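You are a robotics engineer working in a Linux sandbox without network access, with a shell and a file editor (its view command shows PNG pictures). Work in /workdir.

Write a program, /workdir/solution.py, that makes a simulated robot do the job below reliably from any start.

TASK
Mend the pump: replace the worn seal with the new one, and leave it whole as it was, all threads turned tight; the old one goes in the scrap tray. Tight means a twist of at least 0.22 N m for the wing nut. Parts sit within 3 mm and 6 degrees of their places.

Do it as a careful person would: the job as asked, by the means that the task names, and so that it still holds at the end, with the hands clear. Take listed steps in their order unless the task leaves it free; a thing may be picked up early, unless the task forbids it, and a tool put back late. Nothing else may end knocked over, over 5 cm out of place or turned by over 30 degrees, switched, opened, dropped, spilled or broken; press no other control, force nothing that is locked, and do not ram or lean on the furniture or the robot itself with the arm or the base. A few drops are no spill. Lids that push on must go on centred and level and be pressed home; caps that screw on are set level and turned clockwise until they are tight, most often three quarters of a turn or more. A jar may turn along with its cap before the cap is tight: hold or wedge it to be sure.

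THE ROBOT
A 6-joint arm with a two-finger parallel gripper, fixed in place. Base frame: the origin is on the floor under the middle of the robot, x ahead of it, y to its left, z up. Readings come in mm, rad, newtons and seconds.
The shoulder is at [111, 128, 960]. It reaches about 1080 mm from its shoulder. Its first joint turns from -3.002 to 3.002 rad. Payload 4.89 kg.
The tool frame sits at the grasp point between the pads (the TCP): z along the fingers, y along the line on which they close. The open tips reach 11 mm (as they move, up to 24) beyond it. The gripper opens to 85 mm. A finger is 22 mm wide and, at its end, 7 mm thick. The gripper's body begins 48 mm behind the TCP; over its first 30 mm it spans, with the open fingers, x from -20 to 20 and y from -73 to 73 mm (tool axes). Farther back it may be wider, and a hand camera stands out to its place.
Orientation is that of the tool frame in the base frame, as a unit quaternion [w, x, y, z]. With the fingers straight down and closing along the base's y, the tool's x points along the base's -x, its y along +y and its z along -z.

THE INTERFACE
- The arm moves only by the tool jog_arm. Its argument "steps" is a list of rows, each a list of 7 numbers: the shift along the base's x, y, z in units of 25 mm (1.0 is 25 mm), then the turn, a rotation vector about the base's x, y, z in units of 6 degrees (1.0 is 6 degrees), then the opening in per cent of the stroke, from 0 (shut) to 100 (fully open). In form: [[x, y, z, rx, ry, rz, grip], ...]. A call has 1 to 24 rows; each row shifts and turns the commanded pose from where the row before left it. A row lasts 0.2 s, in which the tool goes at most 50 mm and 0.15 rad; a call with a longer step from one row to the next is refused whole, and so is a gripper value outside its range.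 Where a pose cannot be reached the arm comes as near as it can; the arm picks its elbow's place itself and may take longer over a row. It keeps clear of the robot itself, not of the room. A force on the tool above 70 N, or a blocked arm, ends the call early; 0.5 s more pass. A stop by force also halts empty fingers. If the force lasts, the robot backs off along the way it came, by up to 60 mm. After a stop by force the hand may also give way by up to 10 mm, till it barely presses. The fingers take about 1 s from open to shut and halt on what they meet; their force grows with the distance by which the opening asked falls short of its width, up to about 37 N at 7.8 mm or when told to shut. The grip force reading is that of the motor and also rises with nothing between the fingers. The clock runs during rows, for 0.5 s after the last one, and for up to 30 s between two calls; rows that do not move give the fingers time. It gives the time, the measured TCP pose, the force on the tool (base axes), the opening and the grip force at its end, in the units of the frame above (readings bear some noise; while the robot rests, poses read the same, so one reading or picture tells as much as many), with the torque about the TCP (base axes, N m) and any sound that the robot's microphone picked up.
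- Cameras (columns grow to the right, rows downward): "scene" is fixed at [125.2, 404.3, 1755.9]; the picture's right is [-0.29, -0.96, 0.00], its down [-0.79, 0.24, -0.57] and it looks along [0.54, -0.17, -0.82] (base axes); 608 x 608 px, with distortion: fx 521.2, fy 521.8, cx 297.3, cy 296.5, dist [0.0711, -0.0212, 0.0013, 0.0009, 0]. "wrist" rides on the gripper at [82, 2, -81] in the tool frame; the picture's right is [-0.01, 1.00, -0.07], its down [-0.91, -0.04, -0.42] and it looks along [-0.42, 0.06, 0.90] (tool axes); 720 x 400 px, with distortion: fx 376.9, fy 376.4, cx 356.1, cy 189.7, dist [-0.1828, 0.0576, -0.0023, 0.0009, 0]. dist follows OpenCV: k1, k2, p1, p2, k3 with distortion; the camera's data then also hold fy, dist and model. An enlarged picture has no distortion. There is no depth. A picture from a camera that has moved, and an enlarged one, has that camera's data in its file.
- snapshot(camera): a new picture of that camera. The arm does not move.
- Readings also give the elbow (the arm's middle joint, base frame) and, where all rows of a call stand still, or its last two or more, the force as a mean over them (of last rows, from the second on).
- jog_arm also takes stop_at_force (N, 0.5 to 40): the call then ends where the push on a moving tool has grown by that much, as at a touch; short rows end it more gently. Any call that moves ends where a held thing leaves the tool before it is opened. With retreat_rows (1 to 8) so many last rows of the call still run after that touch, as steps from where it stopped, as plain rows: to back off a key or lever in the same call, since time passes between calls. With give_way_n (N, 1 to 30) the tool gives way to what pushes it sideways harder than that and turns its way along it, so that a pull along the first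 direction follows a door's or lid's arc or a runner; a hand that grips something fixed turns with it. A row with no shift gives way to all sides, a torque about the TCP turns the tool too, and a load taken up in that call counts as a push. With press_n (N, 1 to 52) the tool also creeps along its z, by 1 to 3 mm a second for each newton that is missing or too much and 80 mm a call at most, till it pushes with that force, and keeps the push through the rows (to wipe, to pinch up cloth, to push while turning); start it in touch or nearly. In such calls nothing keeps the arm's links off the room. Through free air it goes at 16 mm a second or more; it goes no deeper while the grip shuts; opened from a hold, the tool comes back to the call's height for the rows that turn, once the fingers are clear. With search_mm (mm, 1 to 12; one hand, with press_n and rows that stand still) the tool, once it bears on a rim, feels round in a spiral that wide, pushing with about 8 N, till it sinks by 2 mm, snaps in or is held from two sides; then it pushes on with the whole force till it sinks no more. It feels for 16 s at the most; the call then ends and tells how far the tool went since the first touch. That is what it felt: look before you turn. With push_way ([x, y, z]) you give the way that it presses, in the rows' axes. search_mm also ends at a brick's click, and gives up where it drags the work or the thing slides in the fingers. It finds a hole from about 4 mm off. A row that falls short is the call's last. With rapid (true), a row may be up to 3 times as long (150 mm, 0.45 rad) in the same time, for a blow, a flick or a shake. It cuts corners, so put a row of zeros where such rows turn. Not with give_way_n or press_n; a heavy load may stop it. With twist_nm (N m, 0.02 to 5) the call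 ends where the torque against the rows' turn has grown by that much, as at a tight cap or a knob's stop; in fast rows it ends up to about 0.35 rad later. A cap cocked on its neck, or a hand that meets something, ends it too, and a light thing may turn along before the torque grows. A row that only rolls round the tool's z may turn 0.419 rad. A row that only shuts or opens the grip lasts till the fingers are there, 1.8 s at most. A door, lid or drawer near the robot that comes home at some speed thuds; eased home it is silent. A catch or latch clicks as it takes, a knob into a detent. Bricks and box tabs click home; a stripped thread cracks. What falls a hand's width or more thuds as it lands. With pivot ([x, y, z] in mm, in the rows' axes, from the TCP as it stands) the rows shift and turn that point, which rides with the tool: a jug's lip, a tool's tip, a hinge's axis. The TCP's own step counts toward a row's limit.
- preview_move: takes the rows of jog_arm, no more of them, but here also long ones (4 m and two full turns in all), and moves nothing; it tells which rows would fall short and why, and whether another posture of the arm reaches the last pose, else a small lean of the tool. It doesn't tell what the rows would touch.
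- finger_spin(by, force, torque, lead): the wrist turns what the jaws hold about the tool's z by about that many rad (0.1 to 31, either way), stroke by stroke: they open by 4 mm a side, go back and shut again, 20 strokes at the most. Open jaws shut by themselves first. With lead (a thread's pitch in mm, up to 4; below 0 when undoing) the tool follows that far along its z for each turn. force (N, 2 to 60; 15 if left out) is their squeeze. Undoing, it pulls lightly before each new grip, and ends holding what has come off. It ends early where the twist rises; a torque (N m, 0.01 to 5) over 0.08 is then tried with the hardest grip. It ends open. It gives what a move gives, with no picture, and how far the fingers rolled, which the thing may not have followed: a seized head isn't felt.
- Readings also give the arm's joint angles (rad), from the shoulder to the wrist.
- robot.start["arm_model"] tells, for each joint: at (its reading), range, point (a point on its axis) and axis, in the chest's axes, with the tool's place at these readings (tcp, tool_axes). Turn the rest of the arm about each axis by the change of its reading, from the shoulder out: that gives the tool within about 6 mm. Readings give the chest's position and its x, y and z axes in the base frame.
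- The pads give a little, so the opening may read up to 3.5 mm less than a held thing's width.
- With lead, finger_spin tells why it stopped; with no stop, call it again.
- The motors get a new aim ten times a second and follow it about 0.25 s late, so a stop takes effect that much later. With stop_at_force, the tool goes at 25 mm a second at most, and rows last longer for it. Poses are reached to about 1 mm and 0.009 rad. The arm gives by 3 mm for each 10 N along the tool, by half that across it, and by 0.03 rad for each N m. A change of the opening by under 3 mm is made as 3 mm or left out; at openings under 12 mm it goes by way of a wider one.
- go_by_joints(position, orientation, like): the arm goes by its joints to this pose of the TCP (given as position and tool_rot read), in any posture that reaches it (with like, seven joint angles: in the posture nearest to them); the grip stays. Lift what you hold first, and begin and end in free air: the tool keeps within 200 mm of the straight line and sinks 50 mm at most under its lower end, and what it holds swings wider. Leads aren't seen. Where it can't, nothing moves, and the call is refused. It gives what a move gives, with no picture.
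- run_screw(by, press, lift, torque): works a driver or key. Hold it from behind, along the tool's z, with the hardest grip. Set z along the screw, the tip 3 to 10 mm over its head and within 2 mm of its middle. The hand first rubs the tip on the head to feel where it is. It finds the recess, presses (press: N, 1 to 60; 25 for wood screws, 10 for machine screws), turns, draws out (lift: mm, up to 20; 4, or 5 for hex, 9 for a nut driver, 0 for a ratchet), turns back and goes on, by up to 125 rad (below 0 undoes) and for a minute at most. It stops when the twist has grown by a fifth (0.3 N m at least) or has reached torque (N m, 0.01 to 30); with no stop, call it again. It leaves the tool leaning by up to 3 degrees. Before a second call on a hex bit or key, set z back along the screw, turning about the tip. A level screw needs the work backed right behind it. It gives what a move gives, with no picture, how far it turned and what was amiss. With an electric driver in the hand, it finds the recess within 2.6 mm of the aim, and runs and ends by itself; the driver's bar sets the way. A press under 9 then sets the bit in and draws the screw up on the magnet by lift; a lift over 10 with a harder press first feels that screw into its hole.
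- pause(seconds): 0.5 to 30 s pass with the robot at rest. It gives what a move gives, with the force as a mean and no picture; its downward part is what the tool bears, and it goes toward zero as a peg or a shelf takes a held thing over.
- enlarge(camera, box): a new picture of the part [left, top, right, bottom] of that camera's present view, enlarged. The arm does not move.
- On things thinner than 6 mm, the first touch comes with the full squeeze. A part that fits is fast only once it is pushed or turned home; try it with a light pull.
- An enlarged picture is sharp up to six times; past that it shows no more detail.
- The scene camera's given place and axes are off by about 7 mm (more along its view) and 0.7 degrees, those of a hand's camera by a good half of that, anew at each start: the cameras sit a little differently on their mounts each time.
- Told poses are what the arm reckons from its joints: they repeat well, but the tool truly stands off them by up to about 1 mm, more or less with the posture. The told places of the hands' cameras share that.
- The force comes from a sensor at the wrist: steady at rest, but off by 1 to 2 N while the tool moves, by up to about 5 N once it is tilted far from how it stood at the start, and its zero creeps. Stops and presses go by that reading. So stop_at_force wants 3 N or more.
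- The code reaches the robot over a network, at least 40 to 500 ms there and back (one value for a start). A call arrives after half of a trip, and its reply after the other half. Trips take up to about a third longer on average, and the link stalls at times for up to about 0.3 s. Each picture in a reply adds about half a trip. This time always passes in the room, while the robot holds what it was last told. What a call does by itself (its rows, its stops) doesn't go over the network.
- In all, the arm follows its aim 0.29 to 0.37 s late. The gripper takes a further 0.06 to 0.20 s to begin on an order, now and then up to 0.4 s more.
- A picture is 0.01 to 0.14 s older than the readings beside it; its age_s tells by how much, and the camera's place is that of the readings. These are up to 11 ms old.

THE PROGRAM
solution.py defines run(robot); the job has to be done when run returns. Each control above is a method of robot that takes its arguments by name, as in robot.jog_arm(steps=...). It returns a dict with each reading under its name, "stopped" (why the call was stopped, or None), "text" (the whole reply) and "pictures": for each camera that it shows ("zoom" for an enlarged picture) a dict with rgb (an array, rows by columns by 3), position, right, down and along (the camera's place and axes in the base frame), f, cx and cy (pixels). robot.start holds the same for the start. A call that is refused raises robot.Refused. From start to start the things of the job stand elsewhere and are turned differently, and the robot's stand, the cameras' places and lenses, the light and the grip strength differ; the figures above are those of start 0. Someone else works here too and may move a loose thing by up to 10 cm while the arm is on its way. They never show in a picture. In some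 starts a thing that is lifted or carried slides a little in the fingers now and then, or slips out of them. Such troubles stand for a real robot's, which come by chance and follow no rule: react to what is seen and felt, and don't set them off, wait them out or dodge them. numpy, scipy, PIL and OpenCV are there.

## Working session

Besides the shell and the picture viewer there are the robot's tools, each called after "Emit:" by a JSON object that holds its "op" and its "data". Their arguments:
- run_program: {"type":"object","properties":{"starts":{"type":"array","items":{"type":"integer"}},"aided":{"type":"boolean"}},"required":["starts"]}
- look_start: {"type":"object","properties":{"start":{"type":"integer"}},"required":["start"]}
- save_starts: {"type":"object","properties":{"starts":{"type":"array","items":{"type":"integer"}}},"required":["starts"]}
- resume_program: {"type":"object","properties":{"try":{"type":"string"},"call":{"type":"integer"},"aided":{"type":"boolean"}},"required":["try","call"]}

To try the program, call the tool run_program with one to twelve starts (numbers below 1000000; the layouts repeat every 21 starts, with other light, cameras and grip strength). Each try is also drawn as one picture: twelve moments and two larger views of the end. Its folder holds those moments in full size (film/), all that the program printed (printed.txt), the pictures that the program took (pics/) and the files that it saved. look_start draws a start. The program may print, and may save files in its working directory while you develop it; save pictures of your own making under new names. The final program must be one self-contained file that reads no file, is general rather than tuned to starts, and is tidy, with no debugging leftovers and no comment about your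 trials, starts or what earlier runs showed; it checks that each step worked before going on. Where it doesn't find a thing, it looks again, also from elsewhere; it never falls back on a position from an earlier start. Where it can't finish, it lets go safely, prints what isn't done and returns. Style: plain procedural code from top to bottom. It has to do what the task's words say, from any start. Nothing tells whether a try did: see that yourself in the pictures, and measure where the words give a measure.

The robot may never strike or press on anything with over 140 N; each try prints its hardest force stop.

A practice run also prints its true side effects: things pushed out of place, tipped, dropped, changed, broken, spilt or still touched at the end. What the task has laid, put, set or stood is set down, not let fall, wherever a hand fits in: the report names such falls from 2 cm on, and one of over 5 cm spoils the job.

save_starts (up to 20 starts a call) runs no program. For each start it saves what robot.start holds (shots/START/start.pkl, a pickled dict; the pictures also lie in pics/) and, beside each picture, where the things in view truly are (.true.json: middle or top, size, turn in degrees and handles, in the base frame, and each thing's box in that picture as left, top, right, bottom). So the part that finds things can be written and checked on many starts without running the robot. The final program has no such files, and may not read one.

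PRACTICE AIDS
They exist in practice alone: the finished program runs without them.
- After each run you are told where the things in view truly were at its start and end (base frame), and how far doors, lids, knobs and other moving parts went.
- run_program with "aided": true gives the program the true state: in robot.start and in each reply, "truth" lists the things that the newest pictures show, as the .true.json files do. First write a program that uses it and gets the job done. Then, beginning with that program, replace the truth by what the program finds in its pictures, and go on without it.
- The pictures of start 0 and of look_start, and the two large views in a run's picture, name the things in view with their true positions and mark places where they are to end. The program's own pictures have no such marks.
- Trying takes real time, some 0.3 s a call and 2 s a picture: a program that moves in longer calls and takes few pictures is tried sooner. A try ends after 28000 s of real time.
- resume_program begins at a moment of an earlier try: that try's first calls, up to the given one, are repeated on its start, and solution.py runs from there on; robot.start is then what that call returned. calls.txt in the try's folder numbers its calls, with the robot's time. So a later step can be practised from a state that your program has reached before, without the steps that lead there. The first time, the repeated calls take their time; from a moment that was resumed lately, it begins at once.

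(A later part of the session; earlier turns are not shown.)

```bash
cd /workdir && cat src/e_survey.py src/f_find.py; cat src/z_dev.py
```

```text
# ---------------------------------------------------------------- the table

CELL = 4.0
GRID = np.stack(np.meshgrid(np.arange(100, 1300, CELL), np.arange(-900, 1100, CELL), [0.0], indexing="ij"), -1)[:, :, 0]
BENCH_HEIGHTS = np.arange(700.0, 781.0, 10.0)


def is_red(rgb):
    return (rgb[..., 0] > 1.85 * rgb[..., 1] + 4) & (rgb[..., 0] > 1.5 * rgb[..., 2] + 4)


def is_blue(rgb):
    return (rgb[..., 2] > 1.7 * rgb[..., 0] + 8) & (rgb[..., 2] > 1.25 * rgb[..., 1] + 4)


def is_teal(rgb):
    return (np.minimum(rgb[..., 1], 1.25 * rgb[..., 2]) > 1.4 * rgb[..., 0] + 3) & ~is_blue(rgb)


def cells_of(places):
    return tuple(np.clip(np.round((places - GRID[0, 0])[..., :2] / CELL).astype(int), 0, np.array(GRID.shape[:2]) - 1).T)


def from_above(view, z):
    """The view laid onto the level grid at height z, and where it is valid."""
    return sample(view["rgb"], project(view, GRID + z * UP)).astype(np.float32), in_sight(view, GRID + z * UP)


def ring_mean(image, inner, outer):
    span = np.arange(-int(outer / CELL), int(outer / CELL) + 1) * CELL
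    radius = np.hypot(span, span[:, None])
    kernel = ((radius >= inner) & (radius <= outer)).astype(np.float32)
    return cv2.filter2D(image.astype(np.float32), -1, kernel / kernel.sum())


def peaks(score, count, spacing, least):
    score, found = score.copy(), []
    while len(found) < count and score.max() > least:
        found.append(GRID[np.unravel_index(score.argmax(), score.shape)].copy())
        score[apart(GRID, found[-1]) < spacing] = least
    return found


def sweep(radius, shift):
    """Yields wide views from high up, along an arc in front of the robot."""
    arm["opening"] = FULL_OPENING
    move(np.append(arm["aim"][:2], max(arm["aim"][2], SHOULDER[2] + 90)))
    for azimuth in np.arange(-0.65, 1.2, 0.36) + shift:
        position = SHOULDER + radius * heading(azimuth) + 220 * UP
        move(position, rot(0.1 * heading(azimuth - TURN / 4)) @ pointing_down(azimuth + np.pi))
        yield snapshot()


def spot_pump(views):
    """Rough poses of what looks like the pump, a dark disc over a teal flange, the likeliest first."""
    level = BENCH_HEIGHTS.mean()
    likeness = np.zeros(GRID.shape[:2])
    for view in views:
        rgb, seen = from_above(view, level + 170)
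        dark = seen & (rgb.max(2) < 0.6 * np.percentile(view["rgb"].max(2), 85)) & (rgb.max(2) < 1.5 * rgb.min(2) + 8)
        rgb, seen = from_above(view, level + 115)
        likeness += ring_mean(dark, 0, 45) ** 2 * np.minimum(ring_mean(seen & is_teal(rgb), 48, 75), 0.25)
    found = []
    for place in peaks(likeness, 3, 80, 0.03):
        near = sorted(views, key=lambda view: apart(view["eye"], place))[:3]
        guesses = [np.array([*place[:2], z, 0, 0, 0, scale]) for z in BENCH_HEIGHTS for scale in (0.86, 0.92, 0.98, 1.05)]
        pose = fit(near, WHOLE_PUMP, search(near, WHOLE_PUMP, guesses, 30, 3), [5, 5, 10, 0, 0, 0, 0.04], 5)
        found.append((support(near, WHOLE_PUMP, pose, 1.5), pose))
    return [pose for _, pose in sorted(found, key=lambda item: -item[0])]


def spot_tray(views):
    """The middle of the red tray's floor, or None."""
    best, place = 0.45, None
    for view in views:
        rgb, seen = from_above(view, work["table"] + 20)
        red = (seen & is_red(rgb) & (apart(GRID, work["pump"]) < 650)).astype(np.uint8)
        for outline in cv2.findContours(cv2.morphologyEx(red, cv2.MORPH_OPEN, np.ones((2, 2))), cv2.RETR_EXTERNAL,
                                        cv2.CHAIN_APPROX_SIMPLE)[0]:
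            (column, line_), sides, _ = cv2.minAreaRect(outline)
            match = (cv2.contourArea(outline) / max(sides[0] * sides[1], 1)
                     - np.abs(np.sort(sides) * CELL / [95, 125] - 1).sum())
            if match > best:
                best, place = match, GRID[round(line_), round(column)] + (work["table"] + 4) * UP
    return place


def spot_blue(views):
    """Places of blue patches of the seal's size, the likeliest first."""
    likeness = np.zeros(GRID.shape[:2])
    for view in views:
        rgb, seen = from_above(view, work["table"] + 10)
        blue = seen & is_blue(rgb)
        likeness += np.maximum(ring_mean(blue, 0, 14) - 2 * ring_mean(blue, 22, 32), 0)
    return peaks(likeness * (apart(GRID, work["pump"]) < 550), 3, 40, 0.25)


def bare_table(views):
    """The cells that have the table top's colour in every view that shows them."""
    bare, count = np.ones(GRID.shape[:2], bool), np.zeros(GRID.shape[:2])
    laid = [from_above(view, work["table"]) for view in views]
    tints = [np.diff(np.log(cv2.medianBlur(rgb, 3) + 10), axis=2) for rgb, _ in laid]
    near = apart(GRID, work["pump"]) < 220
    samples = np.vstack([tint[seen & near] for tint, (_, seen) in zip(tints, laid)])
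    wood = np.median(samples[samples.sum(1) < np.median(samples.sum(1))], axis=0)
    for tint, (_, seen) in zip(tints, laid):
        bare &= ~seen | (np.linalg.norm(tint - wood, axis=2) < 0.07 + 0.2 * np.linalg.norm(wood))
        count += seen
    labels, _ = ndimage.label(ndimage.binary_opening(ndimage.binary_closing(bare & (count > 1)), iterations=3))
    return labels == 1 + np.bincount(labels.ravel(), minlength=2)[1:].argmax()



def table_top(bare):
    """The cells of the whole table top, including those that things cover or hide."""
    hull = cv2.convexHull(cv2.findNonZero(bare.astype(np.uint8)))
    return cv2.fillConvexPoly(np.zeros(bare.shape, np.uint8), hull, 1) > 0

# ---------------------------------------------------------------- finding the work

NUTS = ("first wing nut", "second wing nut", "third wing nut")


def new_part(name, kind, shape, width, tips, radius, height, pin=(0, 0, 0)):
    """width is where the fingers grip it, tips how far above its foot they end, pin its shaft or stud."""
    scale = work["pump"][6]
    part = {"name": name, "kind": kind, "shape": shape, "width": width * scale, "tips": tips * scale,
            "radius": radius * scale, "height": height * scale, "pin": np.array(pin, float), "place": "pump", "felt": []}
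    part["pose"] = seat_of(part)
    work["parts"][name] = part
    return part


def seat_of(part):
    """The pose of a part that is home on the pump."""
    return np.append(placed(work["pump"], part["pin"] + SEAT[part["kind"]] * UP), work["pump"][3:])


def entry_of(part):
    """How far above its seat a part's foot meets the top of its shaft or stud."""
    return ((STUD_TOP if part["kind"] in ("casing", "nut") else SHAFT_TOP) - SEAT[part["kind"]]) * work["pump"][6]


def turned(pose, angle):
    return pose + angle * (np.arange(7) == 5)


def raised(pose, height):
    return pose + height * (np.arange(7) == 2)


def circle_pump(pose):
    """Looks at the pump from all round. Gives the views and the pose that each suggests, or None if it is not there."""
    views, poses = [], []
    for roll, offset in ((0, (60, 0, -105)), (-2.6, (10, 0, -60)), (-1.3, (5, 20, -55)), (0, (0, -20, -50)),
                         (1.3, (15, 10, -60)), (2.6, (5, -10, -50))):
        position = placed(pose, INLET_TOP * UP) + rolled(pose[:3], -UP, 0) @ offset
        move(position, at_roll(position, roll))
        views.append(close_up(placed(pose, 160 * UP), 90))
        seen = search(views[-1:], WHOLE_PUMP, [pose], 24, 1.2)
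        if support(views[-1:], WHOLE_PUMP, fit(views[-1:], WHOLE_PUMP, seen, [9, 9, 15, 0, 0, 0, 0], 3), 0.5) < 0.42:
            return None
        poses.append(seen)
    return views, poses


def calibrate(views, poses):
    """Solves for the pump's pose and for how the camera really sits on the hand."""
    equations, values = [np.diag([0.01, 0.01, 0.02, 0.2, 0.2, 0.2])], [np.zeros(6)]
    for view, pose in zip(views, poses):
        ray = unit(placed(pose, 190 * UP) - view["eye"])
        across = np.eye(3) - np.outer(ray, ray)
        equations.append(np.hstack([across, -across @ view["axes"].T]))
        values.append(across @ (pose - poses[0])[:3])
    solution = np.linalg.lstsq(np.vstack(equations), np.concatenate(values), rcond=None)[0]
    bias, trials = arm["bias"] + np.append(solution[3:], np.zeros(3)), []
    for change in (-0.03, 0, 0.03):
        arm["bias"] = bias
        pose = poses[0] + [*(solution[:3] - 190 * change * UP), 0, 0, 0, change]
        pose = fit(views, WHOLE_PUMP, pose, [1, 1, 3, 0, 0, 0, 0.01], 2, [1, 1, 1, 0.001, 0.001, 0.001])
        pose = fit(views, WHOLE_PUMP, pose, [5, 5, 5, 0, 0, 0, 0.05], 0.8, [4, 4, 4, 0.008, 0.008, 0.008])
        trials.append((support(views, WHOLE_PUMP, pose, 0.25), pose, arm["bias"]))
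    match, pose, arm["bias"] = max(trials, key=lambda trial: trial[0])
    return pose if match > 0.6 else None


def stud_marks(nut_heights):
    """What shows of the three studs above the casing: a nut's hub at its height, or (for None) the bare stud."""
    edges = [BARE_STUD["edges"] if height is None else np.vstack([circle(r, 11 + height) for r in (7.35, 3.35)])
             for height in nut_heights]
    return {"edges": np.vstack([rows + [*(stud + SEAT["nut"] * UP), 0, 0, 0] for rows, stud in zip(edges, STUDS)]),
            "solids": WHOLE_PUMP["solids"][:2]}


def best_yaw(views, marks, pose):
    """The pump's pose, turned by up to a sixth of a turn so that these marks match."""
    pose = search(views, marks, [turned(pose, a) for a in np.arange(-TURN / 6, TURN / 6, 0.015)], 0, 1.0)
    pose[5] = fit(views, marks, pose, [0.3, 0.3, 1, 0, 0, 0.05, 0], 1.2)[5]
    return pose


def pump_yaw(views, pose):
    """The yaw at which three nut hubs match, and of its three repeats the one with the spout right."""
    pose = best_yaw(views, stud_marks([1, 1, 1]), pose)
    spout = np.array([[(x, y, 155) for x in (-58, -64, -70, -76) for y in (-8, 0, 8)]])
    choices = [turned(pose, i * TURN / 3) for i in range(3)]
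    colour = [np.mean([np.ptp(sample(view["tone"], project(view, placed(choice, spout))), axis=2) for view in views])
              for choice in choices]
    return choices[int(np.argmin(colour))]


def touch_inlet(pose):
    """The height of the casing's inlet, felt with the shut finger tips."""
    axes = at_roll(placed(pose, (INLET_TOP + 40) * UP), 1.5)
    position = placed(pose, INLET_TOP * UP) + 19 * pose[6] * axes[:, 1] - tip_depth(0) * axes[:, 2]
    arm["opening"] = 0
    move(position + 25 * UP, axes)
    set_opening(0)
    if not touches(position - 15 * UP, axes, 2, 4):
        raise RuntimeError("the pump was not felt where it was seen")
    rise(2)
    touches(arm["aim"] - 4 * UP, axes, 0.5, 3)
    height = arm["position"][2] + tip_depth(0) * arm["axes"][2, 2]
    rise(40)
    return height


def measure_pump(rough):
    """Measures the pump closely and notes its parts. False if it is not at the rough pose."""
    arm["bias"] = np.zeros(6)
    circled = circle_pump(rough)
    pose = calibrate(*circled) if circled else None
    if pose is None:
        arm["bias"] = np.zeros(6)
        return False
    views = circled[0]
    pose = pump_yaw(views, pose)
    error = touch_inlet(pose) - placed(pose, INLET_TOP * UP)[2]
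    arm["bias"][:3] -= error * arm["mount_axes"][:, 2]
    pose = fit(views, WHOLE_PUMP, raised(pose, error), [5, 5, 0, 0, 0, 0, 0], 1, [4, 4, 4, 0.008, 0.008, 0.008])
    work.update(pump=pose, table=pose[2], top=placed(pose, INLET_TOP * UP)[2], parts={})
    for name, stud in zip(NUTS, STUDS):
        nut = new_part(name, "nut", NUT, 14.7, 2.2, 18, 21, stud)
        guesses = [turned(raised(nut["pose"], z), a) for a in np.arange(18) * np.pi / 18 for z in (0.5, 2.5)]
        nut["pose"] = fit(views, NUT, search(views, NUT, guesses, 0, 1), [0.3, 0.3, 2, 0, 0, 0.2, 0], 1.5)
    new_part("casing", "casing", CASING, 41.7, 62, 82, 83)
    new_part("impeller", "impeller", IMPELLER, 24.9, 11, 43, 21)
    new_part("spring", "spring", SPRING, 27.1, 2.5, 14, 14.3)
    new_part("worn seal", "seal", SEAL, 28.8, 2.5, 15, 14.3)
    new_part("new seal", "seal", SEAL, 28.8, 2.5, 15, 14.3)
    return True


def find_work():
    """Finds the pump, the scrap tray, the new seal and the bare table, looking from new places until all are found."""
    views = []
    for radius, shift in ((600, 0), (680, 0.18), (520, -0.18), (640, -0.3)):
        views = list(sweep(radius, shift))
        if "pump" not in work and not any(measure_pump(rough) for rough in spot_pump(views)[:1]):
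            continue
        bare = bare_table(views)
        work.update(bare=bare, bench=table_top(bare), tray=spot_tray(views))
        blue = spot_blue(views)
        if blue and work["tray"] is not None:
            seal = work["parts"]["new seal"]
            seal["pose"][:3], seal["place"] = blue[0] + (work["table"] + 2) * UP, "table"
            return
    raise RuntimeError("the pump, the scrap tray or the new seal was not found")


def look_round(place):
    """Yields wide views of a place, from above it and then from its sides."""
    for offset, roll in (((0, 0, 0), 0), ((0, -110, 0), -1.5), ((0, 110, 0), 1.5), ((90, 0, 0), 0), ((-70, 0, 0), 3)):
        position = np.append(place[:2], work["top"] + 70) + rolled(place[:3], -UP, 0) @ offset
        travel(position, at_roll(position, roll))
        yield snapshot()


def find_tray():
    """Finds the scrap tray afresh, until it is seen where it was expected."""
    for _ in range(3):
        expected = work["tray"]
        places = (spot_tray([view]) for view in look_round(expected))
        work["tray"] = next((place for place in places if place is not None), expected)
        if work["tray"] is not expected and apart(work["tray"], expected) < 15:
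            return
    raise RuntimeError("the scrap tray was not found")


def note_pump(pose):
    """Takes this as the pump's pose; the parts on it go along."""
    on_pump = [(part, part["pose"] - seat_of(part)) for part in work["parts"].values() if part["place"] == "pump"]
    work["pump"] = pose
    for part, offset in on_pump:
        part["pose"] = seat_of(part) + offset


def track_pump(reach):
    """Corrects the pump's pose from a new picture. False if the pump is not within reach mm of it."""
    views, closed = [close_up(placed(work["pump"], 155 * UP), 85)], work["parts"]["casing"]["place"] == "pump"
    shape = WHOLE_PUMP if closed else OPEN_PUMP
    pose = fit(views, shape, search(views, shape, [work["pump"]], reach, 0.8), [2, 2, 0, 0, 0, 0, 0], 1.2)
    if support(views, shape, pose) < 0.38:
        return False
    if not held_part():
        nuts = [work["parts"][name] for name in NUTS]
        heights = [nut["pose"][2] - seat_of(nut)[2] if nut["place"] == "pump" else None for nut in nuts]
        marks = stud_marks(heights) if closed else PIN_TOPS
        seen = best_yaw(views, marks, pose)
        if support(views, marks, seen) > max(support(views, marks, pose) - 0.05, 0.4):
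            pose = seen
    note_pump(pose)
    return True


def check_pump():
    work["pump lost"] = not track_pump(5)
    if work["pump lost"]:
        raise RuntimeError("the pump is not where it was")


def shaft_axes():
    """Hand axes over the pump that keep the fingers between the studs and the wrist near mid-roll."""
    top = placed(work["pump"], INLET_TOP * UP)
    return min((pointing_down(work["pump"][5] + a) for a in (0, np.pi)), key=lambda axes: abs(roll_of(top, axes)))


def look_at_pump():
    arm["opening"] = 70
    travel(placed(work["pump"], INLET_TOP * UP) + 85 * UP, shaft_axes())
    check_pump()


def find_pump_again():
    for view in look_round(work["pump"]):
        before, shape = work["pump"], WHOLE_PUMP if work["parts"]["casing"]["place"] == "pump" else OPEN_PUMP
        note_pump(search([view], shape, [before], 130, 2))
        if track_pump(8):
            look_at_pump()
            return
        note_pump(before)
    raise RuntimeError("the pump was not found again")

# ================================================================ DEV HARNESS
import pickle, time, sys, traceback, os, inspect
np.set_printoptions(precision=2,suppress=True,linewidth=220)
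DEV={'n':0,'t0':time.time(),'truth':[],'clock':0,'k':0}
def log(*a):
    with open('log.txt','a') as f: print('%4d %4.0f'%(DEV['n'],DEV['clock']),*a,file=f)
def _who():
    return '<'.join([f.function for f in inspect.stack(0)[2:9] if f.function not in ('call','jog','<lambda>','run','_w','<listcomp>','<genexpr>')][:3])
class Spy:
    def __init__(s,r): s.r=r; s.start=r.start; s.Refused=r.Refused
    def __getattr__(s,name):
        def call(**k):
            r=getattr(s.r,name)(**k); DEV['n']+=1; DEV['clock']=r.get('clock',DEV['clock'])
            if r.get('truth'): DEV['truth']=r['truth']
            if 'position' in r:
                SK=('clock','position','tool_rot','contact_force','wrist_torque','width','grasp_force','joint angles','elbow','chest','mean force','joints allow')
                q=r['tool_rot']; R=Rotation.from_quat([q[1],q[2],q[3],q[0]]).as_matrix()
                log(_who(),np.array(r['position']),'ln %.1f rl %.2f'%(np.degrees(np.arccos(min(1,-R[2,2]))),r['joint angles'][6]),'F',r.get('mean force',r['contact_force']),'T',r['wrist_torque'],'w',r['width'],' '.join(l[:150] for l in r['text'].split('\n') if not l.startswith(SK)))
            return r
        return call
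_mv=make_view
def make_view(picture,position,axes,width):
    v=_mv(picture,position,axes,width); v['n']=DEV['n']; os.makedirs('v',exist_ok=True)
    pickle.dump((dict(picture,rgb=None),position,axes,width,arm['bias'].copy(),DEV['truth']),open('v/%03d.pkl'%DEV['n'],'wb')); return v
_sup=support
def support(views,shape,pose,tolerance=0.5):
    s=_sup(views,shape,pose,tolerance); name=[k for k,v in globals().items() if v is shape and k.isupper()] or ['SEAL']
    log('  SEE',_who(),name[0],[v['n'] for v in views],pose[:3],np.degrees(pose[3:6]),'k %.3f sup %.2f'%(pose[6],s))
    with open('sees.pkl','ab') as f: pickle.dump((views[-1]['n'],name[0],shape,pose.copy(),s),f)
    return s
def checkpoint(i):
    pickle.dump((i,DEV['n'],{k:v for k,v in arm.items() if k!='robot'},work),open('ck%02d.pkl'%i,'wb'))
    log('=== CHECKPOINT',i,'call',DEV['n'],'rt %.0f'%(time.time()-DEV['t0']),STEPS[i][0] if i<len(STEPS) else 'end')
def restore(robot):
    f=open('/workdir/tmp/resume.txt').read().strip(); best=pickle.load(open(f,'rb'))
    i,DEV['n'],a,w=best; arm.update(a,robot=robot); work.update(w); note(robot.start); log('restored',f)
    for p in work['parts'].values(): p['shape']=globals()[p['kind'].upper()]
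    return i
def tr(part,near=None):
    key={'nut':'wing nut','seal':part['name']}.get(part['kind'],part['kind']); near=part['pose'] if near is None else near
    c=[t for t in DEV['truth'] if key in t['name'] and 'goal' not in t['name'] and 'centre' in t]
    if not c: return None
    t=min(c,key=lambda t:apart(np.array(t['centre']),near)); return (t['centre'],t.get('yaw'),t.get('tilt'),t.get('foot_top_z',[0])[0])
_lih=look_in_hand
def look_in_hand(part,**k):
    r=_lih(part,**k); o,a=part['hold']; log('  HOLD',part['name'],r,o,np.degrees(a[:2,2]),'est',held_pose(part)[:3],'true',tr(part,held_pose(part))); return r
_touch=touches
def touches(p,a,pace,force):
    r=_touch(p,a,pace,force); h=held_part()
    if h and apart(p,seat_of(h))<15: log('  SINK',h['name'],r,force,(held_pose(h)-seat_of(h))[:3],'entry %.1f'%entry_of(h))
    return r
_fop=find_on_pump
def find_on_pump(part):
    r=_fop(part); log('  ONPUMP',part['name'],r,(part['pose']-seat_of(part))[:3],tr(part)); return r
_tight=tighten
def tighten(nut):
    _tight(nut); log('  TIGHT',nut['name'],'%.2f'%(arm['torque'][2]-arm['rest'][1]),'est %.1f'%(nut['pose'][2]-seat_of(nut)[2]))
_print=print
def print(*a,**k):
    if not k: log('!!!',*a)
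    _print(*a,**k)
_attempt=attempt
def attempt(label,*a):
    i=[s[0] for s in STEPS].index(label) if label in [s[0] for s in STEPS] else len(STEPS)
    if i<DEV.get('first',0): return True
    if i>DEV.get('first',0): checkpoint(i)
    if i==1: log('pump',work['pump'],'bias',arm['bias'][:3],np.degrees(arm['bias'][3:]),'tray',work['tray'])
    return _attempt(label,*a)
_wake=wake
def wake(robot):
    if 'arm_model' in robot.start and robot.start['clock']<1: _wake(robot)
    else: DEV['first']=restore(robot)
_run=run
def run(robot):
    try: _run(Spy(robot))
    except Exception:
        log(traceback.format_exc()); print(traceback.format_exc()[-150:])
_cert=certainty
def certainty(view,shape,pose):
    s=_cert(view,shape,pose); name=[k for k,v in globals().items() if v is shape and k.isupper()]
    if inspect.stack(0)[1].function!='<lambda>':
        log('  CERT',name[0],view['n'],pose[:3],'tilt %.0f cert %.2f'%(np.degrees(np.hypot(*pose[3:5])),s))
        with open('sees.pkl','ab') as f: pickle.dump((view['n'],name[0],shape,pose.copy(),s),f)
    return s
_rf=recognise_fallen
def recognise_fallen(part,place,reach):
    r=_rf(part,place,reach)
    if r: log('!!! found',part['name'],under(part),'%.0f'%np.degrees(np.hypot(*part['pose'][3:5])),tr(part))
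    return r
```

```bash
cd /workdir && cat tmp/D tmp/L; ls -d runs/* 2>/dev/null | tail -3; ls | head -30; tmp/D 024_16 0 2000 | tail -40
```

```text
#!/bin/bash
grep -E '!!! |set_opening<rearr' /workdir/runs/${1/_/_start}/log.txt | sed -E 's/ +/ /g; s/set_opening<rearr[a-z<]* /GRIP/; s/F \[.*\] w/w/; s/ ?wing nut//g; s/!!! //; s/While trying to [^:]*://; s/\.0,/,/g; s/(\.[0-9])[0-9]/\1/g' | cut -c1-110 | awk -v a=$2 -v b=$3 '$1>=a && $1<=b {$2="";print}'
#!/bin/bash
# usage: L run from to [width]
awk -v a=$2 -v b=$3 '$1>=a && $1<=b' /workdir/runs/${1/_/_start}/log.txt | sed -E 's/<<module>//; s/move<//; s/ +/ /g; s/\[ /[/g; s/, /,/g; s/stopped in row ([0-9]+): the force on the tool changed.*/STOP\1/; s/([a-z_]+<[a-z_]+)<[a-z_]+/\1/' | cut -c1-${4:-150}
runs/024_start18
runs/024_start19
runs/024_start20
build.sh
pics
runs
shots
solution.py
src
src_021
start0
tmp
103  dropped first lean [ 721.7 -408. 844.6]
109  found first [ 753.7 -400.8 744.2] 0 ([754, -401, 754.0], -12, 0, 744.0)
112  the first is not where it was.
117  found first [ 799.1 -423.1 744.2] 0 ([799, -424, 754.0], -9, 0, 744.0)
132  dropped first near [ 772. -334.5 1055.7]
135  found first [ 771.0 -333.6 744.2] 0 ([771, -334, 754.0], -45, 0, 744.0)
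139  found first [ 771.3 -333.4 744.2] 0 ([771, -334, 754.0], -45, 0, 744.0)
142  GRIP[ 767.5 -339.4 773.1] ln 17.4 rl -1.7 w 31.7
156  found first [ 742.7 -399.7 744.2] 0 ([743, -400, 754.0], -111, 0, 744.0)
230  dropped second high [ 770.9 -36.1 1030.8]
234  found second [771.3 -35.3 744.2] 0 ([771, -36, 754.0], -61, 0, 744.0)
250  dropped second deck [ 801.7 -207.3 1036.7]
257  found second [ 800.8 -206.8 911.0] 0 ([801, -207, 920.0], -30, 0, 911.0)
260  found second [ 800.9 -207.0 911.0] 0 ([801, -207, 920.0], -30, 0, 911.0)
263  GRIP[ 803.8 -216.4 941.9] ln 42.6 rl 0.7 w 12.7
278  found second [769.9 -40.1 744.2] 0 ([770, -41, 754.0], 127, 0, 744.0)
357  dropped third lean [ 733.1 -489.1 844.3]
361  found third [ 764.5 -478.2 744.2] 0 ([764, -479, 754.0], -177, 0, 744.0)
398  dropped casing high [ 788. 95.8 1085.2]
401  found casing [906.4 79.3 744.2] 0 ([902, 78, 784.0], -78, 0, 744.0)
440  dropped impeller high [ 696. -332.1 1038.4]
443  found impeller [ 695.2 -328.8 744.2] 0 ([695, -329, 754.0], -89, 0, 744.0)
480  dropped spring high [ 703.9 -147.9 1030.4]
483  found spring [ 695.3 -144.7 744.2] 0 ([695, -145, 751.0], -118, 0, 744.0)
498  dropped spring lean [ 683.9 -160.4 844.7]
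508  found spring [ 693.5 -150.4 744.2] 90 ([693, -151, 757.0], 122, 90, 744.0)
512  the spring is not where it was.
519  found spring [ 826.3 -386.3 744.2] 90 ([693, -151, 757.0], 122, 90, 744.0)
523  the spring is not where it was.
534  found spring [ 693.2 -149.6 744.2] 90 ([693, -151, 757.0], 122, 90, 744.0)
538  the spring is not where it was.
542  found spring [ 692.4 -151.0 744.2] 90 ([693, -151, 757.0], 122, 90, 744.0)
546  the spring is not where it was.
556  found spring [ 693.5 -150.4 744.2] 90 ([693, -151, 757.0], 122, 90, 744.0)
560  the spring is not where it was.
570  found spring [ 692.8 -151.1 744.2] 93 ([693, -151, 757.0], 122, 90, 744.0)
574  the spring is not where it was.
578  found spring [ 692.6 -151.1 744.2] 90 ([693, -151, 757.0], 122, 90, 744.0)
582  the spring is not where it was.
583  Not done: regain spring lean; drop spring deck; regain spring deck; clearspring.
```

Emit:
{"op": "run_program", "data": {"starts": [12,13,14,15,16,17,18,19,20,3], "aided": true}}

```text
start 12: the program ran to its end; ended at 1269 s after 658 calls; force stops 0; side effects: none; picture: runs/025_start12/film.png
truly, at the start (base frame, mm): pool pump motor middle [713.0, 358.0, 818.0], turned -114.0 degrees; new seal middle [857.0, 248.0, 744.0], turned 156.0 degrees; pump casing middle [705.0, 361.0, 880.0], turned -114.0 degrees; wing nut middle [759.0, 338.0, 902.0], turned 22.0 degrees; wing nut middle [704.0, 412.0, 902.0], turned -84.0 degrees; wing nut middle [667.0, 327.0, 901.0], turned -114.0 degrees; tray top [500.0, 639.0, 739.0], turned -41.0 degrees
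truly, at the end (base frame, mm): pool pump motor middle [713.0, 357.0, 818.0], turned -114.0 degrees; pump casing middle [706.0, 360.0, 880.0], turned -114.0 degrees; wing nut middle [759.0, 337.0, 901.0], turned -160.0 degrees; wing nut middle [704.0, 412.0, 901.0], turned -151.0 degrees; wing nut middle [667.0, 327.0, 901.0], turned -17.0 degrees; worn seal middle [505.0, 645.0, 746.0], turned -45.0 degrees; tray top [500.0, 639.0, 739.0], turned -41.0 degrees; scrap tray middle [500.0, 639.0, 748.0], turned -41.0 degrees; carbon brush box middle [260.0, 903.0, 744.0], turned 9.0 degrees
While trying to fit the spring: the spring does not go on.
The pump is mended.

start 13: the program ran to its end; ended at 1337 s after 725 calls; force stops 0; side effects: none; picture: runs/025_start13/film.png
truly, at the start (base frame, mm): pool pump motor middle [763.0, 229.0, 833.0], turned -45.0 degrees; new seal middle [1097.0, 88.0, 758.0], turned 43.0 degrees; pump casing middle [757.0, 224.0, 897.0], turned -45.0 degrees; wing nut middle [799.0, 266.0, 918.0], turned -45.0 degrees; wing nut middle [708.0, 241.0, 918.0], turned -45.0 degrees; wing nut middle [774.0, 174.0, 918.0], turned -45.0 degrees; tray top [649.0, 499.0, 754.0], turned -30.0 degrees
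truly, at the end (base frame, mm): pool pump motor middle [763.0, 230.0, 833.0], turned -45.0 degrees; pump casing middle [757.0, 225.0, 896.0], turned -45.0 degrees; wing nut middle [799.0, 266.0, 918.0], turned 69.0 degrees; wing nut middle [708.0, 242.0, 918.0], turned 39.0 degrees; wing nut middle [775.0, 175.0, 918.0], turned 19.0 degrees; worn seal middle [654.0, 504.0, 760.0], turned -60.0 degrees; tray top [649.0, 499.0, 754.0], turned -30.0 degrees; scrap tray middle [649.0, 499.0, 762.0], turned -30.0 degrees; bearing box middle [351.0, 609.0, 758.0], turned -31.0 degrees
truly, parts that move: white mailer right inner wall turns from 90 (shut) to 0 (open) degrees: 0 at the start, 0 to 0 on the way, 0 at the end; white mailer right wall top turns from 90 (shut) to 0 (open) degrees: 0 at the start, 0 to 0 on the way, 0 at the end; white mailer right outer wall turns from 90 (shut) to 0 (open) degrees: 0 at the start, 0 to 0 on the way, 0 at the end; white mailer right back ear turns from 90 (shut) to 0 (open) degrees: 0 at the start, 0 to 0 on the way, 0 at the end; white mailer right front ear turns from 90 (shut) to 0 (open) degrees: -0 at the start, -0 to -0 on the way, -0 at the end
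While trying to fit and tighten the first wing nut: the first wing nut slipped out of the fingers.
The pump is mended.

start 14: the program ran to its end; ended at 1275 s after 685 calls; force stops 0; side effects: none; picture: runs/025_start14/film.png
truly, at the start (base frame, mm): pool pump motor middle [767.0, 447.0, 823.0], turned -123.0 degrees; new seal middle [892.0, 237.0, 745.0], turned -47.0 degrees; pump casing middle [760.0, 452.0, 888.0], turned -123.0 degrees; wing nut middle [811.0, 418.0, 912.0], turned 55.0 degrees; wing nut middle [767.0, 505.0, 910.0], turned -123.0 degrees; wing nut middle [713.0, 424.0, 910.0], turned -123.0 degrees; tray top [618.0, 591.0, 740.0], turned -55.0 degrees
truly, at the end (base frame, mm): pool pump motor middle [767.0, 448.0, 823.0], turned -124.0 degrees; pump casing middle [760.0, 453.0, 888.0], turned -123.0 degrees; wing nut middle [811.0, 419.0, 910.0], turned -122.0 degrees; wing nut middle [767.0, 506.0, 910.0], turned 70.0 degrees; wing nut middle [714.0, 425.0, 910.0], turned 1.0 degrees; worn seal middle [616.0, 592.0, 747.0], turned -60.0 degrees; tray top [618.0, 591.0, 740.0], turned -55.0 degrees; scrap tray middle [618.0, 591.0, 748.0], turned -55.0 degrees
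truly, parts that move: white mailer right inner wall turns from 90 (shut) to 0 (open) degrees: 0 at the start, 0 to 0 on the way, 0 at the end; white mailer right wall top turns from 90 (shut) to 0 (open) degrees: 0 at the start, 0 to 0 on the way, 0 at the end; white mailer right outer wall turns from 90 (shut) to 0 (open) degrees: 0 at the start, 0 to 0 on the way, 0 at the end; white mailer right front ear turns from 90 (shut) to 0 (open) degrees: -0 at the start, -0 to -0 on the way, -0 at the end; white mailer right back ear turns from 90 (shut) to 0 (open) degrees: 0 at the start, 0 to 0 on the way, 0 at the end
The pump is mended.

start 15: the program ran to its end; ended at 1258 s after 688 calls; force stops 0; side effects: none; picture: runs/025_start15/film.png
truly, at the start (base frame, mm): pool pump motor middle [791.0, -22.0, 831.0], turned 4.0 degrees; new seal middle [1009.0, -6.0, 746.0], turned -100.0 degrees; pump casing middle [792.0, -31.0, 901.0], turned 4.0 degrees; wing nut middle [788.0, 35.0, 927.0], turned 33.0 degrees; wing nut middle [741.0, -60.0, 928.0], turned 19.0 degrees; wing nut middle [847.0, -53.0, 927.0], turned 147.0 degrees; tray top [721.0, 380.0, 741.0], turned -77.0 degrees
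truly, at the end (base frame, mm): pool pump motor middle [793.0, -22.0, 831.0], turned 4.0 degrees; pump casing middle [794.0, -32.0, 901.0], turned 3.0 degrees; wing nut middle [789.0, 35.0, 926.0], turned -118.0 degrees; wing nut middle [742.0, -60.0, 926.0], turned -104.0 degrees; wing nut middle [848.0, -53.0, 926.0], turned -139.0 degrees; worn seal middle [724.0, 385.0, 748.0], turned 117.0 degrees; tray top [721.0, 380.0, 741.0], turned -77.0 degrees; scrap tray middle [721.0, 380.0, 749.0], turned -77.0 degrees; bearing box middle [482.0, 582.0, 746.0], turned -113.0 degrees
truly, parts that move: white mailer right inner wall turns from 90 (shut) to 0 (open) degrees: 0 at the start, 0 to 0 on the way, 0 at the end; white mailer right lid wing turns from 90 (shut) to 0 (open) degrees: 0 at the start, 0 to 0 on the way, 0 at the end; white mailer right wall top turns from 90 (shut) to 0 (open) degrees: 0 at the start, 0 to 0 on the way, 0 at the end; white mailer right back ear turns from 90 (shut) to 0 (open) degrees: 0 at the start, 0 to 0 on the way, 0 at the end; white mailer right outer wall turns from 90 (shut) to 0 (open) degrees: 0 at the start, 0 to 0 on the way, 0 at the end; white mailer right front ear turns from 90 (shut) to 0 (open) degrees: -0 at the start, -0 to -0 on the way, -0 at the end
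While trying to fit the new seal: the new seal is not where it was.
The pump is mended.

start 16: the program ran to its end; ended at 1402 s after 703 calls; force stops 0; side effects: none; picture: runs/025_start16/film.png
truly, at the start (base frame, mm): pool pump motor middle [812.0, -248.0, 832.0], turned -119.0 degrees; new seal middle [784.0, -598.0, 753.0], turned -74.0 degrees; pump casing middle [805.0, -244.0, 898.0], turned -119.0 degrees; wing nut middle [859.0, -274.0, 922.0], turned -18.0 degrees; wing nut middle [808.0, -189.0, 922.0], turned -46.0 degrees; wing nut middle [760.0, -276.0, 920.0], turned -119.0 degrees; tray top [918.0, -53.0, 748.0], turned -90.0 degrees
truly, at the end (base frame, mm): pool pump motor middle [812.0, -248.0, 832.0], turned -119.0 degrees; pump casing middle [805.0, -244.0, 898.0], turned -119.0 degrees; wing nut middle [859.0, -274.0, 921.0], turned -143.0 degrees; wing nut middle [808.0, -189.0, 920.0], turned 32.0 degrees; wing nut middle [760.0, -276.0, 920.0], turned 4.0 degrees; worn seal middle [924.0, -53.0, 755.0], turned -105.0 degrees; tray top [918.0, -53.0, 748.0], turned -90.0 degrees; scrap tray middle [918.0, -53.0, 757.0], turned -90.0 degrees; bearing box middle [800.0, 246.0, 752.0], turned -73.0 degrees
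truly, parts that move: white mailer right inner wall turns from 90 (shut) to 0 (open) degrees: 0 at the start, 0 to 0 on the way, 0 at the end; white mailer right wall top turns from 90 (shut) to 0 (open) degrees: 0 at the start, 0 to 0 on the way, 0 at the end; white mailer right outer wall turns from 90 (shut) to 0 (open) degrees: 0 at the start, 0 to 0 on the way, 0 at the end; white mailer right front ear turns from 90 (shut) to 0 (open) degrees: -0 at the start, -0 to -0 on the way, -0 at the end; white mailer right back ear turns from 90 (shut) to 0 (open) degrees: 0 at the start, 0 to 0 on the way, 0 at the end
The pump is mended.

start 17: the program ran to its end; ended at 1159 s after 652 calls; force stops 0; side effects: none; picture: runs/025_start17/film.png
truly, at the start (base frame, mm): pool pump motor middle [866.0, 198.0, 839.0], turned -5.0 degrees; new seal middle [1102.0, 175.0, 756.0], turned -172.0 degrees; pump casing middle [865.0, 189.0, 908.0], turned -5.0 degrees; wing nut middle [871.0, 254.0, 932.0], turned -5.0 degrees; wing nut middle [811.0, 169.0, 933.0], turned 79.0 degrees; wing nut middle [915.0, 160.0, 933.0], turned -79.0 degrees; tray top [784.0, 354.0, 751.0], turned 77.0 degrees
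truly, at the end (base frame, mm): pool pump motor middle [866.0, 198.0, 839.0], turned -5.0 degrees; pump casing middle [865.0, 190.0, 908.0], turned -5.0 degrees; wing nut middle [871.0, 254.0, 932.0], turned 57.0 degrees; wing nut middle [811.0, 169.0, 932.0], turned -125.0 degrees; wing nut middle [915.0, 160.0, 932.0], turned -162.0 degrees; worn seal middle [789.0, 358.0, 758.0], turned -75.0 degrees; tray top [784.0, 354.0, 751.0], turned 77.0 degrees; scrap tray middle [784.0, 354.0, 759.0], turned 77.0 degrees; pump leaflet middle [1120.0, 427.0, 875.0], turned -48.0 degrees
truly, parts that move: white mailer right inner wall turns from 90 (shut) to 0 (open) degrees: 0 at the start, 0 to 0 on the way, 0 at the end
The pump is mended.

start 18: the program ran to its end; ended at 1274 s after 638 calls; force stops 0; side effects: none; picture: runs/025_start18/film.png
truly, at the start (base frame, mm): pool pump motor middle [826.0, -194.0, 822.0], turned -86.0 degrees; new seal middle [871.0, -408.0, 746.0], turned -63.0 degrees; brass impeller middle [822.0, -195.0, 887.0], turned -86.0 degrees; pump casing middle [817.0, -195.0, 886.0], turned -86.0 degrees; wing nut middle [878.0, -191.0, 909.0], turned 137.0 degrees; wing nut middle [792.0, -148.0, 908.0], turned 2.0 degrees; wing nut middle [798.0, -244.0, 908.0], turned -86.0 degrees; tray top [905.0, 142.0, 741.0], turned -99.0 degrees
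truly, at the end (base frame, mm): pool pump motor middle [826.0, -195.0, 822.0], turned -87.0 degrees; brass impeller middle [823.0, -195.0, 887.0], turned -87.0 degrees; pump casing middle [818.0, -195.0, 886.0], turned -87.0 degrees; wing nut middle [878.0, -191.0, 908.0], turned -127.0 degrees; wing nut middle [792.0, -148.0, 908.0], turned -134.0 degrees; wing nut middle [798.0, -244.0, 908.0], turned 19.0 degrees; worn seal middle [909.0, 145.0, 748.0], turned -90.0 degrees; tray top [905.0, 142.0, 741.0], turned -99.0 degrees; scrap tray middle [905.0, 142.0, 749.0], turned -99.0 degrees; carbon brush box middle [792.0, 456.0, 746.0], turned -102.0 degrees
The pump is mended.

start 19: the program ran to its end; ended at 1555 s after 990 calls; force stops 0; side effects: none; picture: runs/025_start19/film.png
truly, at the start (base frame, mm): pool pump motor middle [696.0, 403.0, 824.0], turned -11.0 degrees; new seal middle [867.0, 239.0, 748.0], turned -123.0 degrees; pump casing middle [694.0, 395.0, 888.0], turned -11.0 degrees; wing nut middle [705.0, 454.0, 911.0], turned 17.0 degrees; wing nut middle [643.0, 381.0, 911.0], turned -124.0 degrees; wing nut middle [737.0, 364.0, 910.0], turned -11.0 degrees; tray top [504.0, 646.0, 743.0], turned -33.0 degrees
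truly, at the end (base frame, mm): pool pump motor middle [694.0, 403.0, 824.0], turned -12.0 degrees; pump casing middle [693.0, 395.0, 888.0], turned -13.0 degrees; wing nut middle [705.0, 454.0, 910.0], turned 73.0 degrees; wing nut middle [641.0, 383.0, 910.0], turned 94.0 degrees; wing nut middle [735.0, 363.0, 910.0], turned 50.0 degrees; worn seal middle [509.0, 648.0, 750.0], turned -45.0 degrees; tray top [504.0, 646.0, 743.0], turned -33.0 degrees; scrap tray middle [504.0, 646.0, 751.0], turned -33.0 degrees; carbon brush box middle [214.0, 765.0, 748.0], turned -31.0 degrees
While trying to fit and tighten the second wing nut: the second wing nut sits askew in the fingers.
While trying to fit and tighten the second wing nut: the second wing nut sits askew in the fingers.
While trying to fit and tighten the second wing nut: the second wing nut sits askew in the fingers.
While trying to fit and tighten the second wing nut: the second wing nut sits askew in the fingers.
The pump is mended.

start 20: the program ran to its end; ended at 1125 s after 641 calls; force stops 0; side effects: none; picture: runs/025_start20/film.png
truly, at the start (base frame, mm): pool pump motor middle [731.0, 471.0, 831.0], turned -101.0 degrees; new seal middle [918.0, 149.0, 749.0], turned -49.0 degrees; pump casing middle [722.0, 473.0, 899.0], turned -101.0 degrees; wing nut middle [785.0, 461.0, 922.0], turned -101.0 degrees; wing nut middle [709.0, 528.0, 922.0], turned -101.0 degrees; wing nut middle [689.0, 428.0, 922.0], turned -101.0 degrees; tray top [545.0, 613.0, 744.0], turned -40.0 degrees
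truly, at the end (base frame, mm): pool pump motor middle [731.0, 471.0, 831.0], turned -101.0 degrees; pump casing middle [722.0, 473.0, 898.0], turned -102.0 degrees; wing nut middle [785.0, 460.0, 922.0], turned 175.0 degrees; wing nut middle [709.0, 528.0, 922.0], turned -161.0 degrees; wing nut middle [689.0, 428.0, 922.0], turned -64.0 degrees; worn seal middle [548.0, 616.0, 751.0], turned -45.0 degrees; tray top [545.0, 613.0, 744.0], turned -40.0 degrees; scrap tray middle [545.0, 613.0, 752.0], turned -40.0 degrees; carbon brush box middle [325.0, 780.0, 749.0], turned -6.0 degrees; bearing box middle [188.0, 668.0, 761.0], turned -96.0 degrees
The pump is mended.

start 3: the program ran to its end; ended at 1025 s after 614 calls; force stops 0; side effects: none; picture: runs/025_start3/film.png
truly, at the start (base frame, mm): pool pump motor middle [845.0, -21.0, 823.0], turned -45.0 degrees; new seal middle [1038.0, -3.0, 741.0], turned 116.0 degrees; pump casing middle [838.0, -27.0, 893.0], turned -45.0 degrees; wing nut middle [885.0, 19.0, 916.0], turned -45.0 degrees; wing nut middle [784.0, -8.0, 916.0], turned -45.0 degrees; wing nut middle [858.0, -81.0, 916.0], turned -45.0 degrees; tray top [771.0, 205.0, 735.0], turned 0.0 degrees
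truly, at the end (base frame, mm): pool pump motor middle [845.0, -21.0, 823.0], turned -45.0 degrees; pump casing middle [839.0, -27.0, 893.0], turned -45.0 degrees; wing nut middle [885.0, 19.0, 916.0], turned 144.0 degrees; wing nut middle [784.0, -8.0, 916.0], turned -28.0 degrees; wing nut middle [858.0, -81.0, 916.0], turned 115.0 degrees; worn seal middle [773.0, 209.0, 742.0], turned -90.0 degrees; tray top [771.0, 205.0, 735.0], turned 0.0 degrees; scrap tray middle [771.0, 205.0, 743.0], turned 0.0 degrees; pump leaflet middle [1135.0, 199.0, 863.0], turned -55.0 degrees; seal card middle [1026.0, 0.0, 732.0], turned -49.0 degrees
truly, parts that move: white mailer right inner wall turns from 90 (shut) to 0 (open) degrees: 0 at the start, 0 to 0 on the way, 0 at the end
While trying to fit the impeller: the impeller is not where it was.
The pump is mended.
```

```bash
cd /workdir && tmp/S 025; grep -n '!!!\|CHECKPOINT' runs/025_start19/log.txt | cut -c1-140 | tail -14;  grep -n '!!!' runs/025_start12/log.txt | cut -c1-140
```

```text
12: 0.49/-0.1 0.43/-0.4 0.42/-0.4  tries: new=1 spring=1 impeller=2 casing=1 third=1 second=2 first=1
13: 0.38/-0.8 0.38/-1.0 0.39/-0.5  tries: new=1 spring=1 impeller=1 casing=1 third=1 second=1 first=1
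14: 0.37/-1.2 0.39/-1.2 0.38/-1.2  tries: new=1 spring=1 impeller=1 casing=1 third=1 second=1 first=1
15: 0.39/0.1 0.40/-0.6 0.37/-0.2  tries: new=1 spring=1 impeller=1 casing=1 third=1 second=1 first=2
16: 0.37/-0.7 0.49/-0.3 0.37/-0.4  tries: new=1 spring=1 impeller=2 casing=1 third=1 second=1 first=1
17: 0.39/0.2 0.38/0.4 0.42/0.0  tries: new=1 spring=2 impeller=5 casing=1 third=3 second=1 first=1
18: 0.48/-0.7 0.37/-0.6 0.43/-0.8  tries: new=1 spring=1 impeller=1 casing=1 third=1 second=1 first=1
19: 0.43/-0.8 0.36/0.0 0.38/-0.1  tries: new=1 spring=5 impeller=6 casing=1 third=10 second=19 first=3
20: 0.45/-1.4 0.39/-1.1 0.44/-1.0  tries: new=1 spring=1 impeller=1 casing=1 third=1 second=1 first=1
3: 0.39/-0.2 0.42/-0.0 0.44/0.1  tries: new=1 spring=1 impeller=1 casing=1 third=1 second=1 first=1
318: 275  512 === CHECKPOINT 9 call 275 rt 766 fit the new seal
360: 308  563 === CHECKPOINT 10 call 308 rt 816 fit the spring
422: 354  617 === CHECKPOINT 11 call 354 rt 876 fit the impeller
497: 410  682 === CHECKPOINT 12 call 410 rt 949 fit the casing
530: 435  719 === CHECKPOINT 13 call 435 rt 990 fit and tighten the third wing nut
715: 593  959 === CHECKPOINT 14 call 593 rt 1403 fit and tighten the second wing nut
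775: 639 1013 !!! While trying to fit and tighten the second wing nut: the second wing nut sits askew in the fingers.
832: 685 1074 !!! While trying to fit and tighten the second wing nut: the second wing nut sits askew in the fingers.
896: 734 1139 !!! While trying to fit and tighten the second wing nut: the second wing nut sits askew in the fingers.
965: 788 1209 !!! While trying to fit and tighten the second wing nut: the second wing nut sits askew in the fingers.
1076: 889 1387 === CHECKPOINT 15 call 889 rt 1989 fit and tighten the first wing nut
1187: 987 1551 === CHECKPOINT 16 call 987 rt 2278 make sure that the worn seal is still in the scrap tray
1190: 990 1554 === CHECKPOINT 17 call 990 rt 2281 end
1191: 990 1554 !!! The pump is mended.
360: 303  609 !!! While trying to fit the spring: the spring does not go on.
776: 658 1268 !!! The pump is mended.
```

```bash
cd /workdir && grep 'HOLD second' runs/025_start19/log.txt | sed -E 's/ +/ /g' | cut -c1-170
```

```text
 122 252 HOLD second wing nut True [ 1.42 0.38 26.1 ] [-0.13 -0.02] est [644.28 381.19 925.1 ] true ([643.0, 381.0, 933.0], 174.0, 0, 924.0)
 127 262 HOLD second wing nut True [ 1.67 0.19 26.1 ] [-0.32 -0.08] est [604.13 506.8 780.2 ] true ([605.0, 507.0, 788.0], -30.0, 0, 779.0)
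 602 971 HOLD second wing nut True [ 0.19 -0.02 26.13] [-0.56 -0.44] est [605.15 507.46 739.77] true ([605.0, 507.0, 749.0], -30.0, 0, 739.0)
 608 983 HOLD second wing nut True [ 0.65 0.4 26.13] [-0.92 -0.21] est [642.97 380.74 936.27] true ([643.0, 381.0, 945.0], -167.0, 0, 936.0)
 617 991 HOLD second wing nut True [ 0.85 0.17 26.12] [-1.14 -0.29] est [643.01 381.12 912.77] true ([642.0, 381.0, 922.0], -167.0, 0, 912.0)
 623 997 HOLD second wing nut True [ 0.95 0.41 26.12] [-1.24 -0.34] est [643.17 381. 912.98] true ([642.0, 381.0, 922.0], -167.0, 0, 912.0)
 629 1002 HOLD second wing nut True [ 1.08 0.25 26.11] [-1.29 -0.27] est [643.35 381.18 912.88] true ([642.0, 381.0, 921.0], -167.0, 0, 912.0)
 635 1008 HOLD second wing nut True [ 1.4 0.5 26.11] [-1.29 -0.83] est [643.22 381.6 912.48] true ([642.0, 382.0, 921.0], -171.0, 0, 911.0)
 639 1013 HOLD second wing nut True [ 2. 0.43 26.1 ] [-1.4 -0.93] est [642.54 381.97 912.48] true ([642.0, 382.0, 921.0], -174.0, 0, 911.0)
 643 1024 HOLD second wing nut True [ 2.35 0.38 26.1 ] [-1.46 -0.82] est [603.64 508.37 779.95] true ([605.0, 508.0, 788.0], -15.0, 1, 778.0)
 658 1044 HOLD second wing nut True [ 0.12 0.34 26.24] [-0.26 -0. ] est [603.97 508.56 739.76] true ([604.0, 508.0, 749.0], -15.0, 0, 739.0)
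 664 1055 HOLD second wing nut True [ 0.43 0.27 26.24] [-0.56 -0. ] est [642.25 380.51 936.37] true ([642.0, 381.0, 945.0], -167.0, 0, 936.0)
 673 1063 HOLD second wing nut True [ 0.95 0.12 26.23] [-0.89 -0.05] est [642.44 381.9 912.87] true ([642.0, 382.0, 922.0], -168.0, 0, 912.0)
 679 1069 HOLD second wing nut True [ 1.51 0.27 26.23] [-1.22 0.05] est [642.26 381.74 912.36] true ([642.0, 382.0, 921.0], -167.0, 0, 912.0)
 685 1074 HOLD second wing nut True [ 1.83 0.04 26.22] [-1.63 0.04] est [642.42 381.86 911.96] true ([642.0, 382.0, 920.0], -167.0, 0, 911.0)
 690 1087 HOLD second wing nut True [ 2.43 0.38 26.21] [-1.85 -0.12] est [620.19 527.75 779.34] true ([621.0, 527.0, 787.0], -14.0, 1, 778.0)
 703 1104 HOLD second wing nut True [ 0.42 0.01 26.04] [-0.25 0.04] est [621. 526.82 739.76] true ([621.0, 527.0, 749.0], -15.0, 0, 739.0)
 709 1115 HOLD second wing nut True [ 0.39 0.35 26.04] [-0.51 0.13] est [640.91 381.59 936.86] true ([641.0, 382.0, 946.0], -166.0, 0, 936.0)
 718 1123 HOLD second wing nut True [ 0.68 0.28 26.03] [-0.81 0.1 ] est [642.17 381.65 912.87] true ([642.0, 382.0, 922.0], -167.0, 0, 912.0)
 722 1127 HOLD second wing nut True [ 0.85 0.3 26.03] [-1.16 -0.21] est [642.39 381.89 913.07] true ([642.0, 382.0, 922.0], -167.0, 0, 912.0)
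 726 1131 HOLD second wing nut True [ 1.01 0.03 26.03] [-1.6 -0.22] est [642.4 382.15 912.46] true ([642.0, 382.0, 921.0], -167.0, 0, 911.0)
 730 1135 HOLD second wing nut True [ 1.52 0.1 26.02] [-2.13 -0.31] est [642.57 381.97 912.55] true ([642.0, 382.0, 921.0], -167.0, 0, 911.0)
 734 1139 HOLD second wing nut True [ 3.07 0.15 25.97] [-2.4 -0.27] est [642.4 381.88 912.75] true ([641.0, 382.0, 921.0], -149.0, 0, 911.0)
 739 1151 HOLD second wing nut True [ 2.79 -0.1 25.99] [-2.46 -0.06] est [620.32 527.33 781.32] true ([622.0, 527.0, 789.0], 0.0, 1, 779.0)
 752 1169 HOLD second wing nut True [-0.23 0.18 26.24] [-0.28 0.03] est [620.88 527.68 739.76] true ([621.0, 527.0, 749.0], 1.0, 0, 739.0)
 757 1179 HOLD second wing nut True [ 0.06 0.15 26.24] [-0.64 0.07] est [642.11 380.24 936.86] true ([642.0, 380.0, 946.0], -167.0, 1, 936.0)
 766 1187 HOLD second wing nut True [ 0.45 0.22 26.23] [-0.84 0.04] est [641.64 381.54 912.87] true ([641.0, 381.0, 922.0], -167.0, 0, 912.0)
 772 1193 HOLD second wing nut True [ 1.04 0.15 26.23] [-1.33 0.2 ] est [641.73 381.76 912.16] true ([641.0, 382.0, 921.0], -165.0, 0, 911.0)
 776 1197 HOLD second wing nut True [ 1.28 0.18 26.22] [-1.63 0.22] est [641.99 381.54 911.96] true ([641.0, 381.0, 920.0], -167.0, 0, 911.0)
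 782 1203 HOLD second wing nut True [ 1.05 0.45 26.23] [-1.44 -0.35] est [641.4 382.15 912.16] true ([641.0, 382.0, 921.0], -173.0, 2, 911.0)
 788 1209 HOLD second wing nut True [ 2.02 0.22 26.22] [-1.88 -0.25] est [641.62 381.91 912.86] true ([640.0, 382.0, 921.0], -167.0, 3, 911.0)
 793 1221 HOLD second wing nut True [ 1.28 0.01 26.24] [-2.46 -0.12] est [620.46 526.72 779.53] true ([621.0, 527.0, 788.0], -15.0, 1, 778.0)
 808 1241 HOLD second wing nut True [-0.46 0.29 26.54] [-0.33 -0.3 ] est [619.95 527.89 739.76] true ([620.0, 528.0, 749.0], -15.0, 0, 739.0)
 814 1252 HOLD second wing nut True [ 0.11 0.09 26.54] [-0.7 -0.28] est [642.03 382.59 936.47] true ([642.0, 383.0, 946.0], -167.0, 0, 936.0)
```

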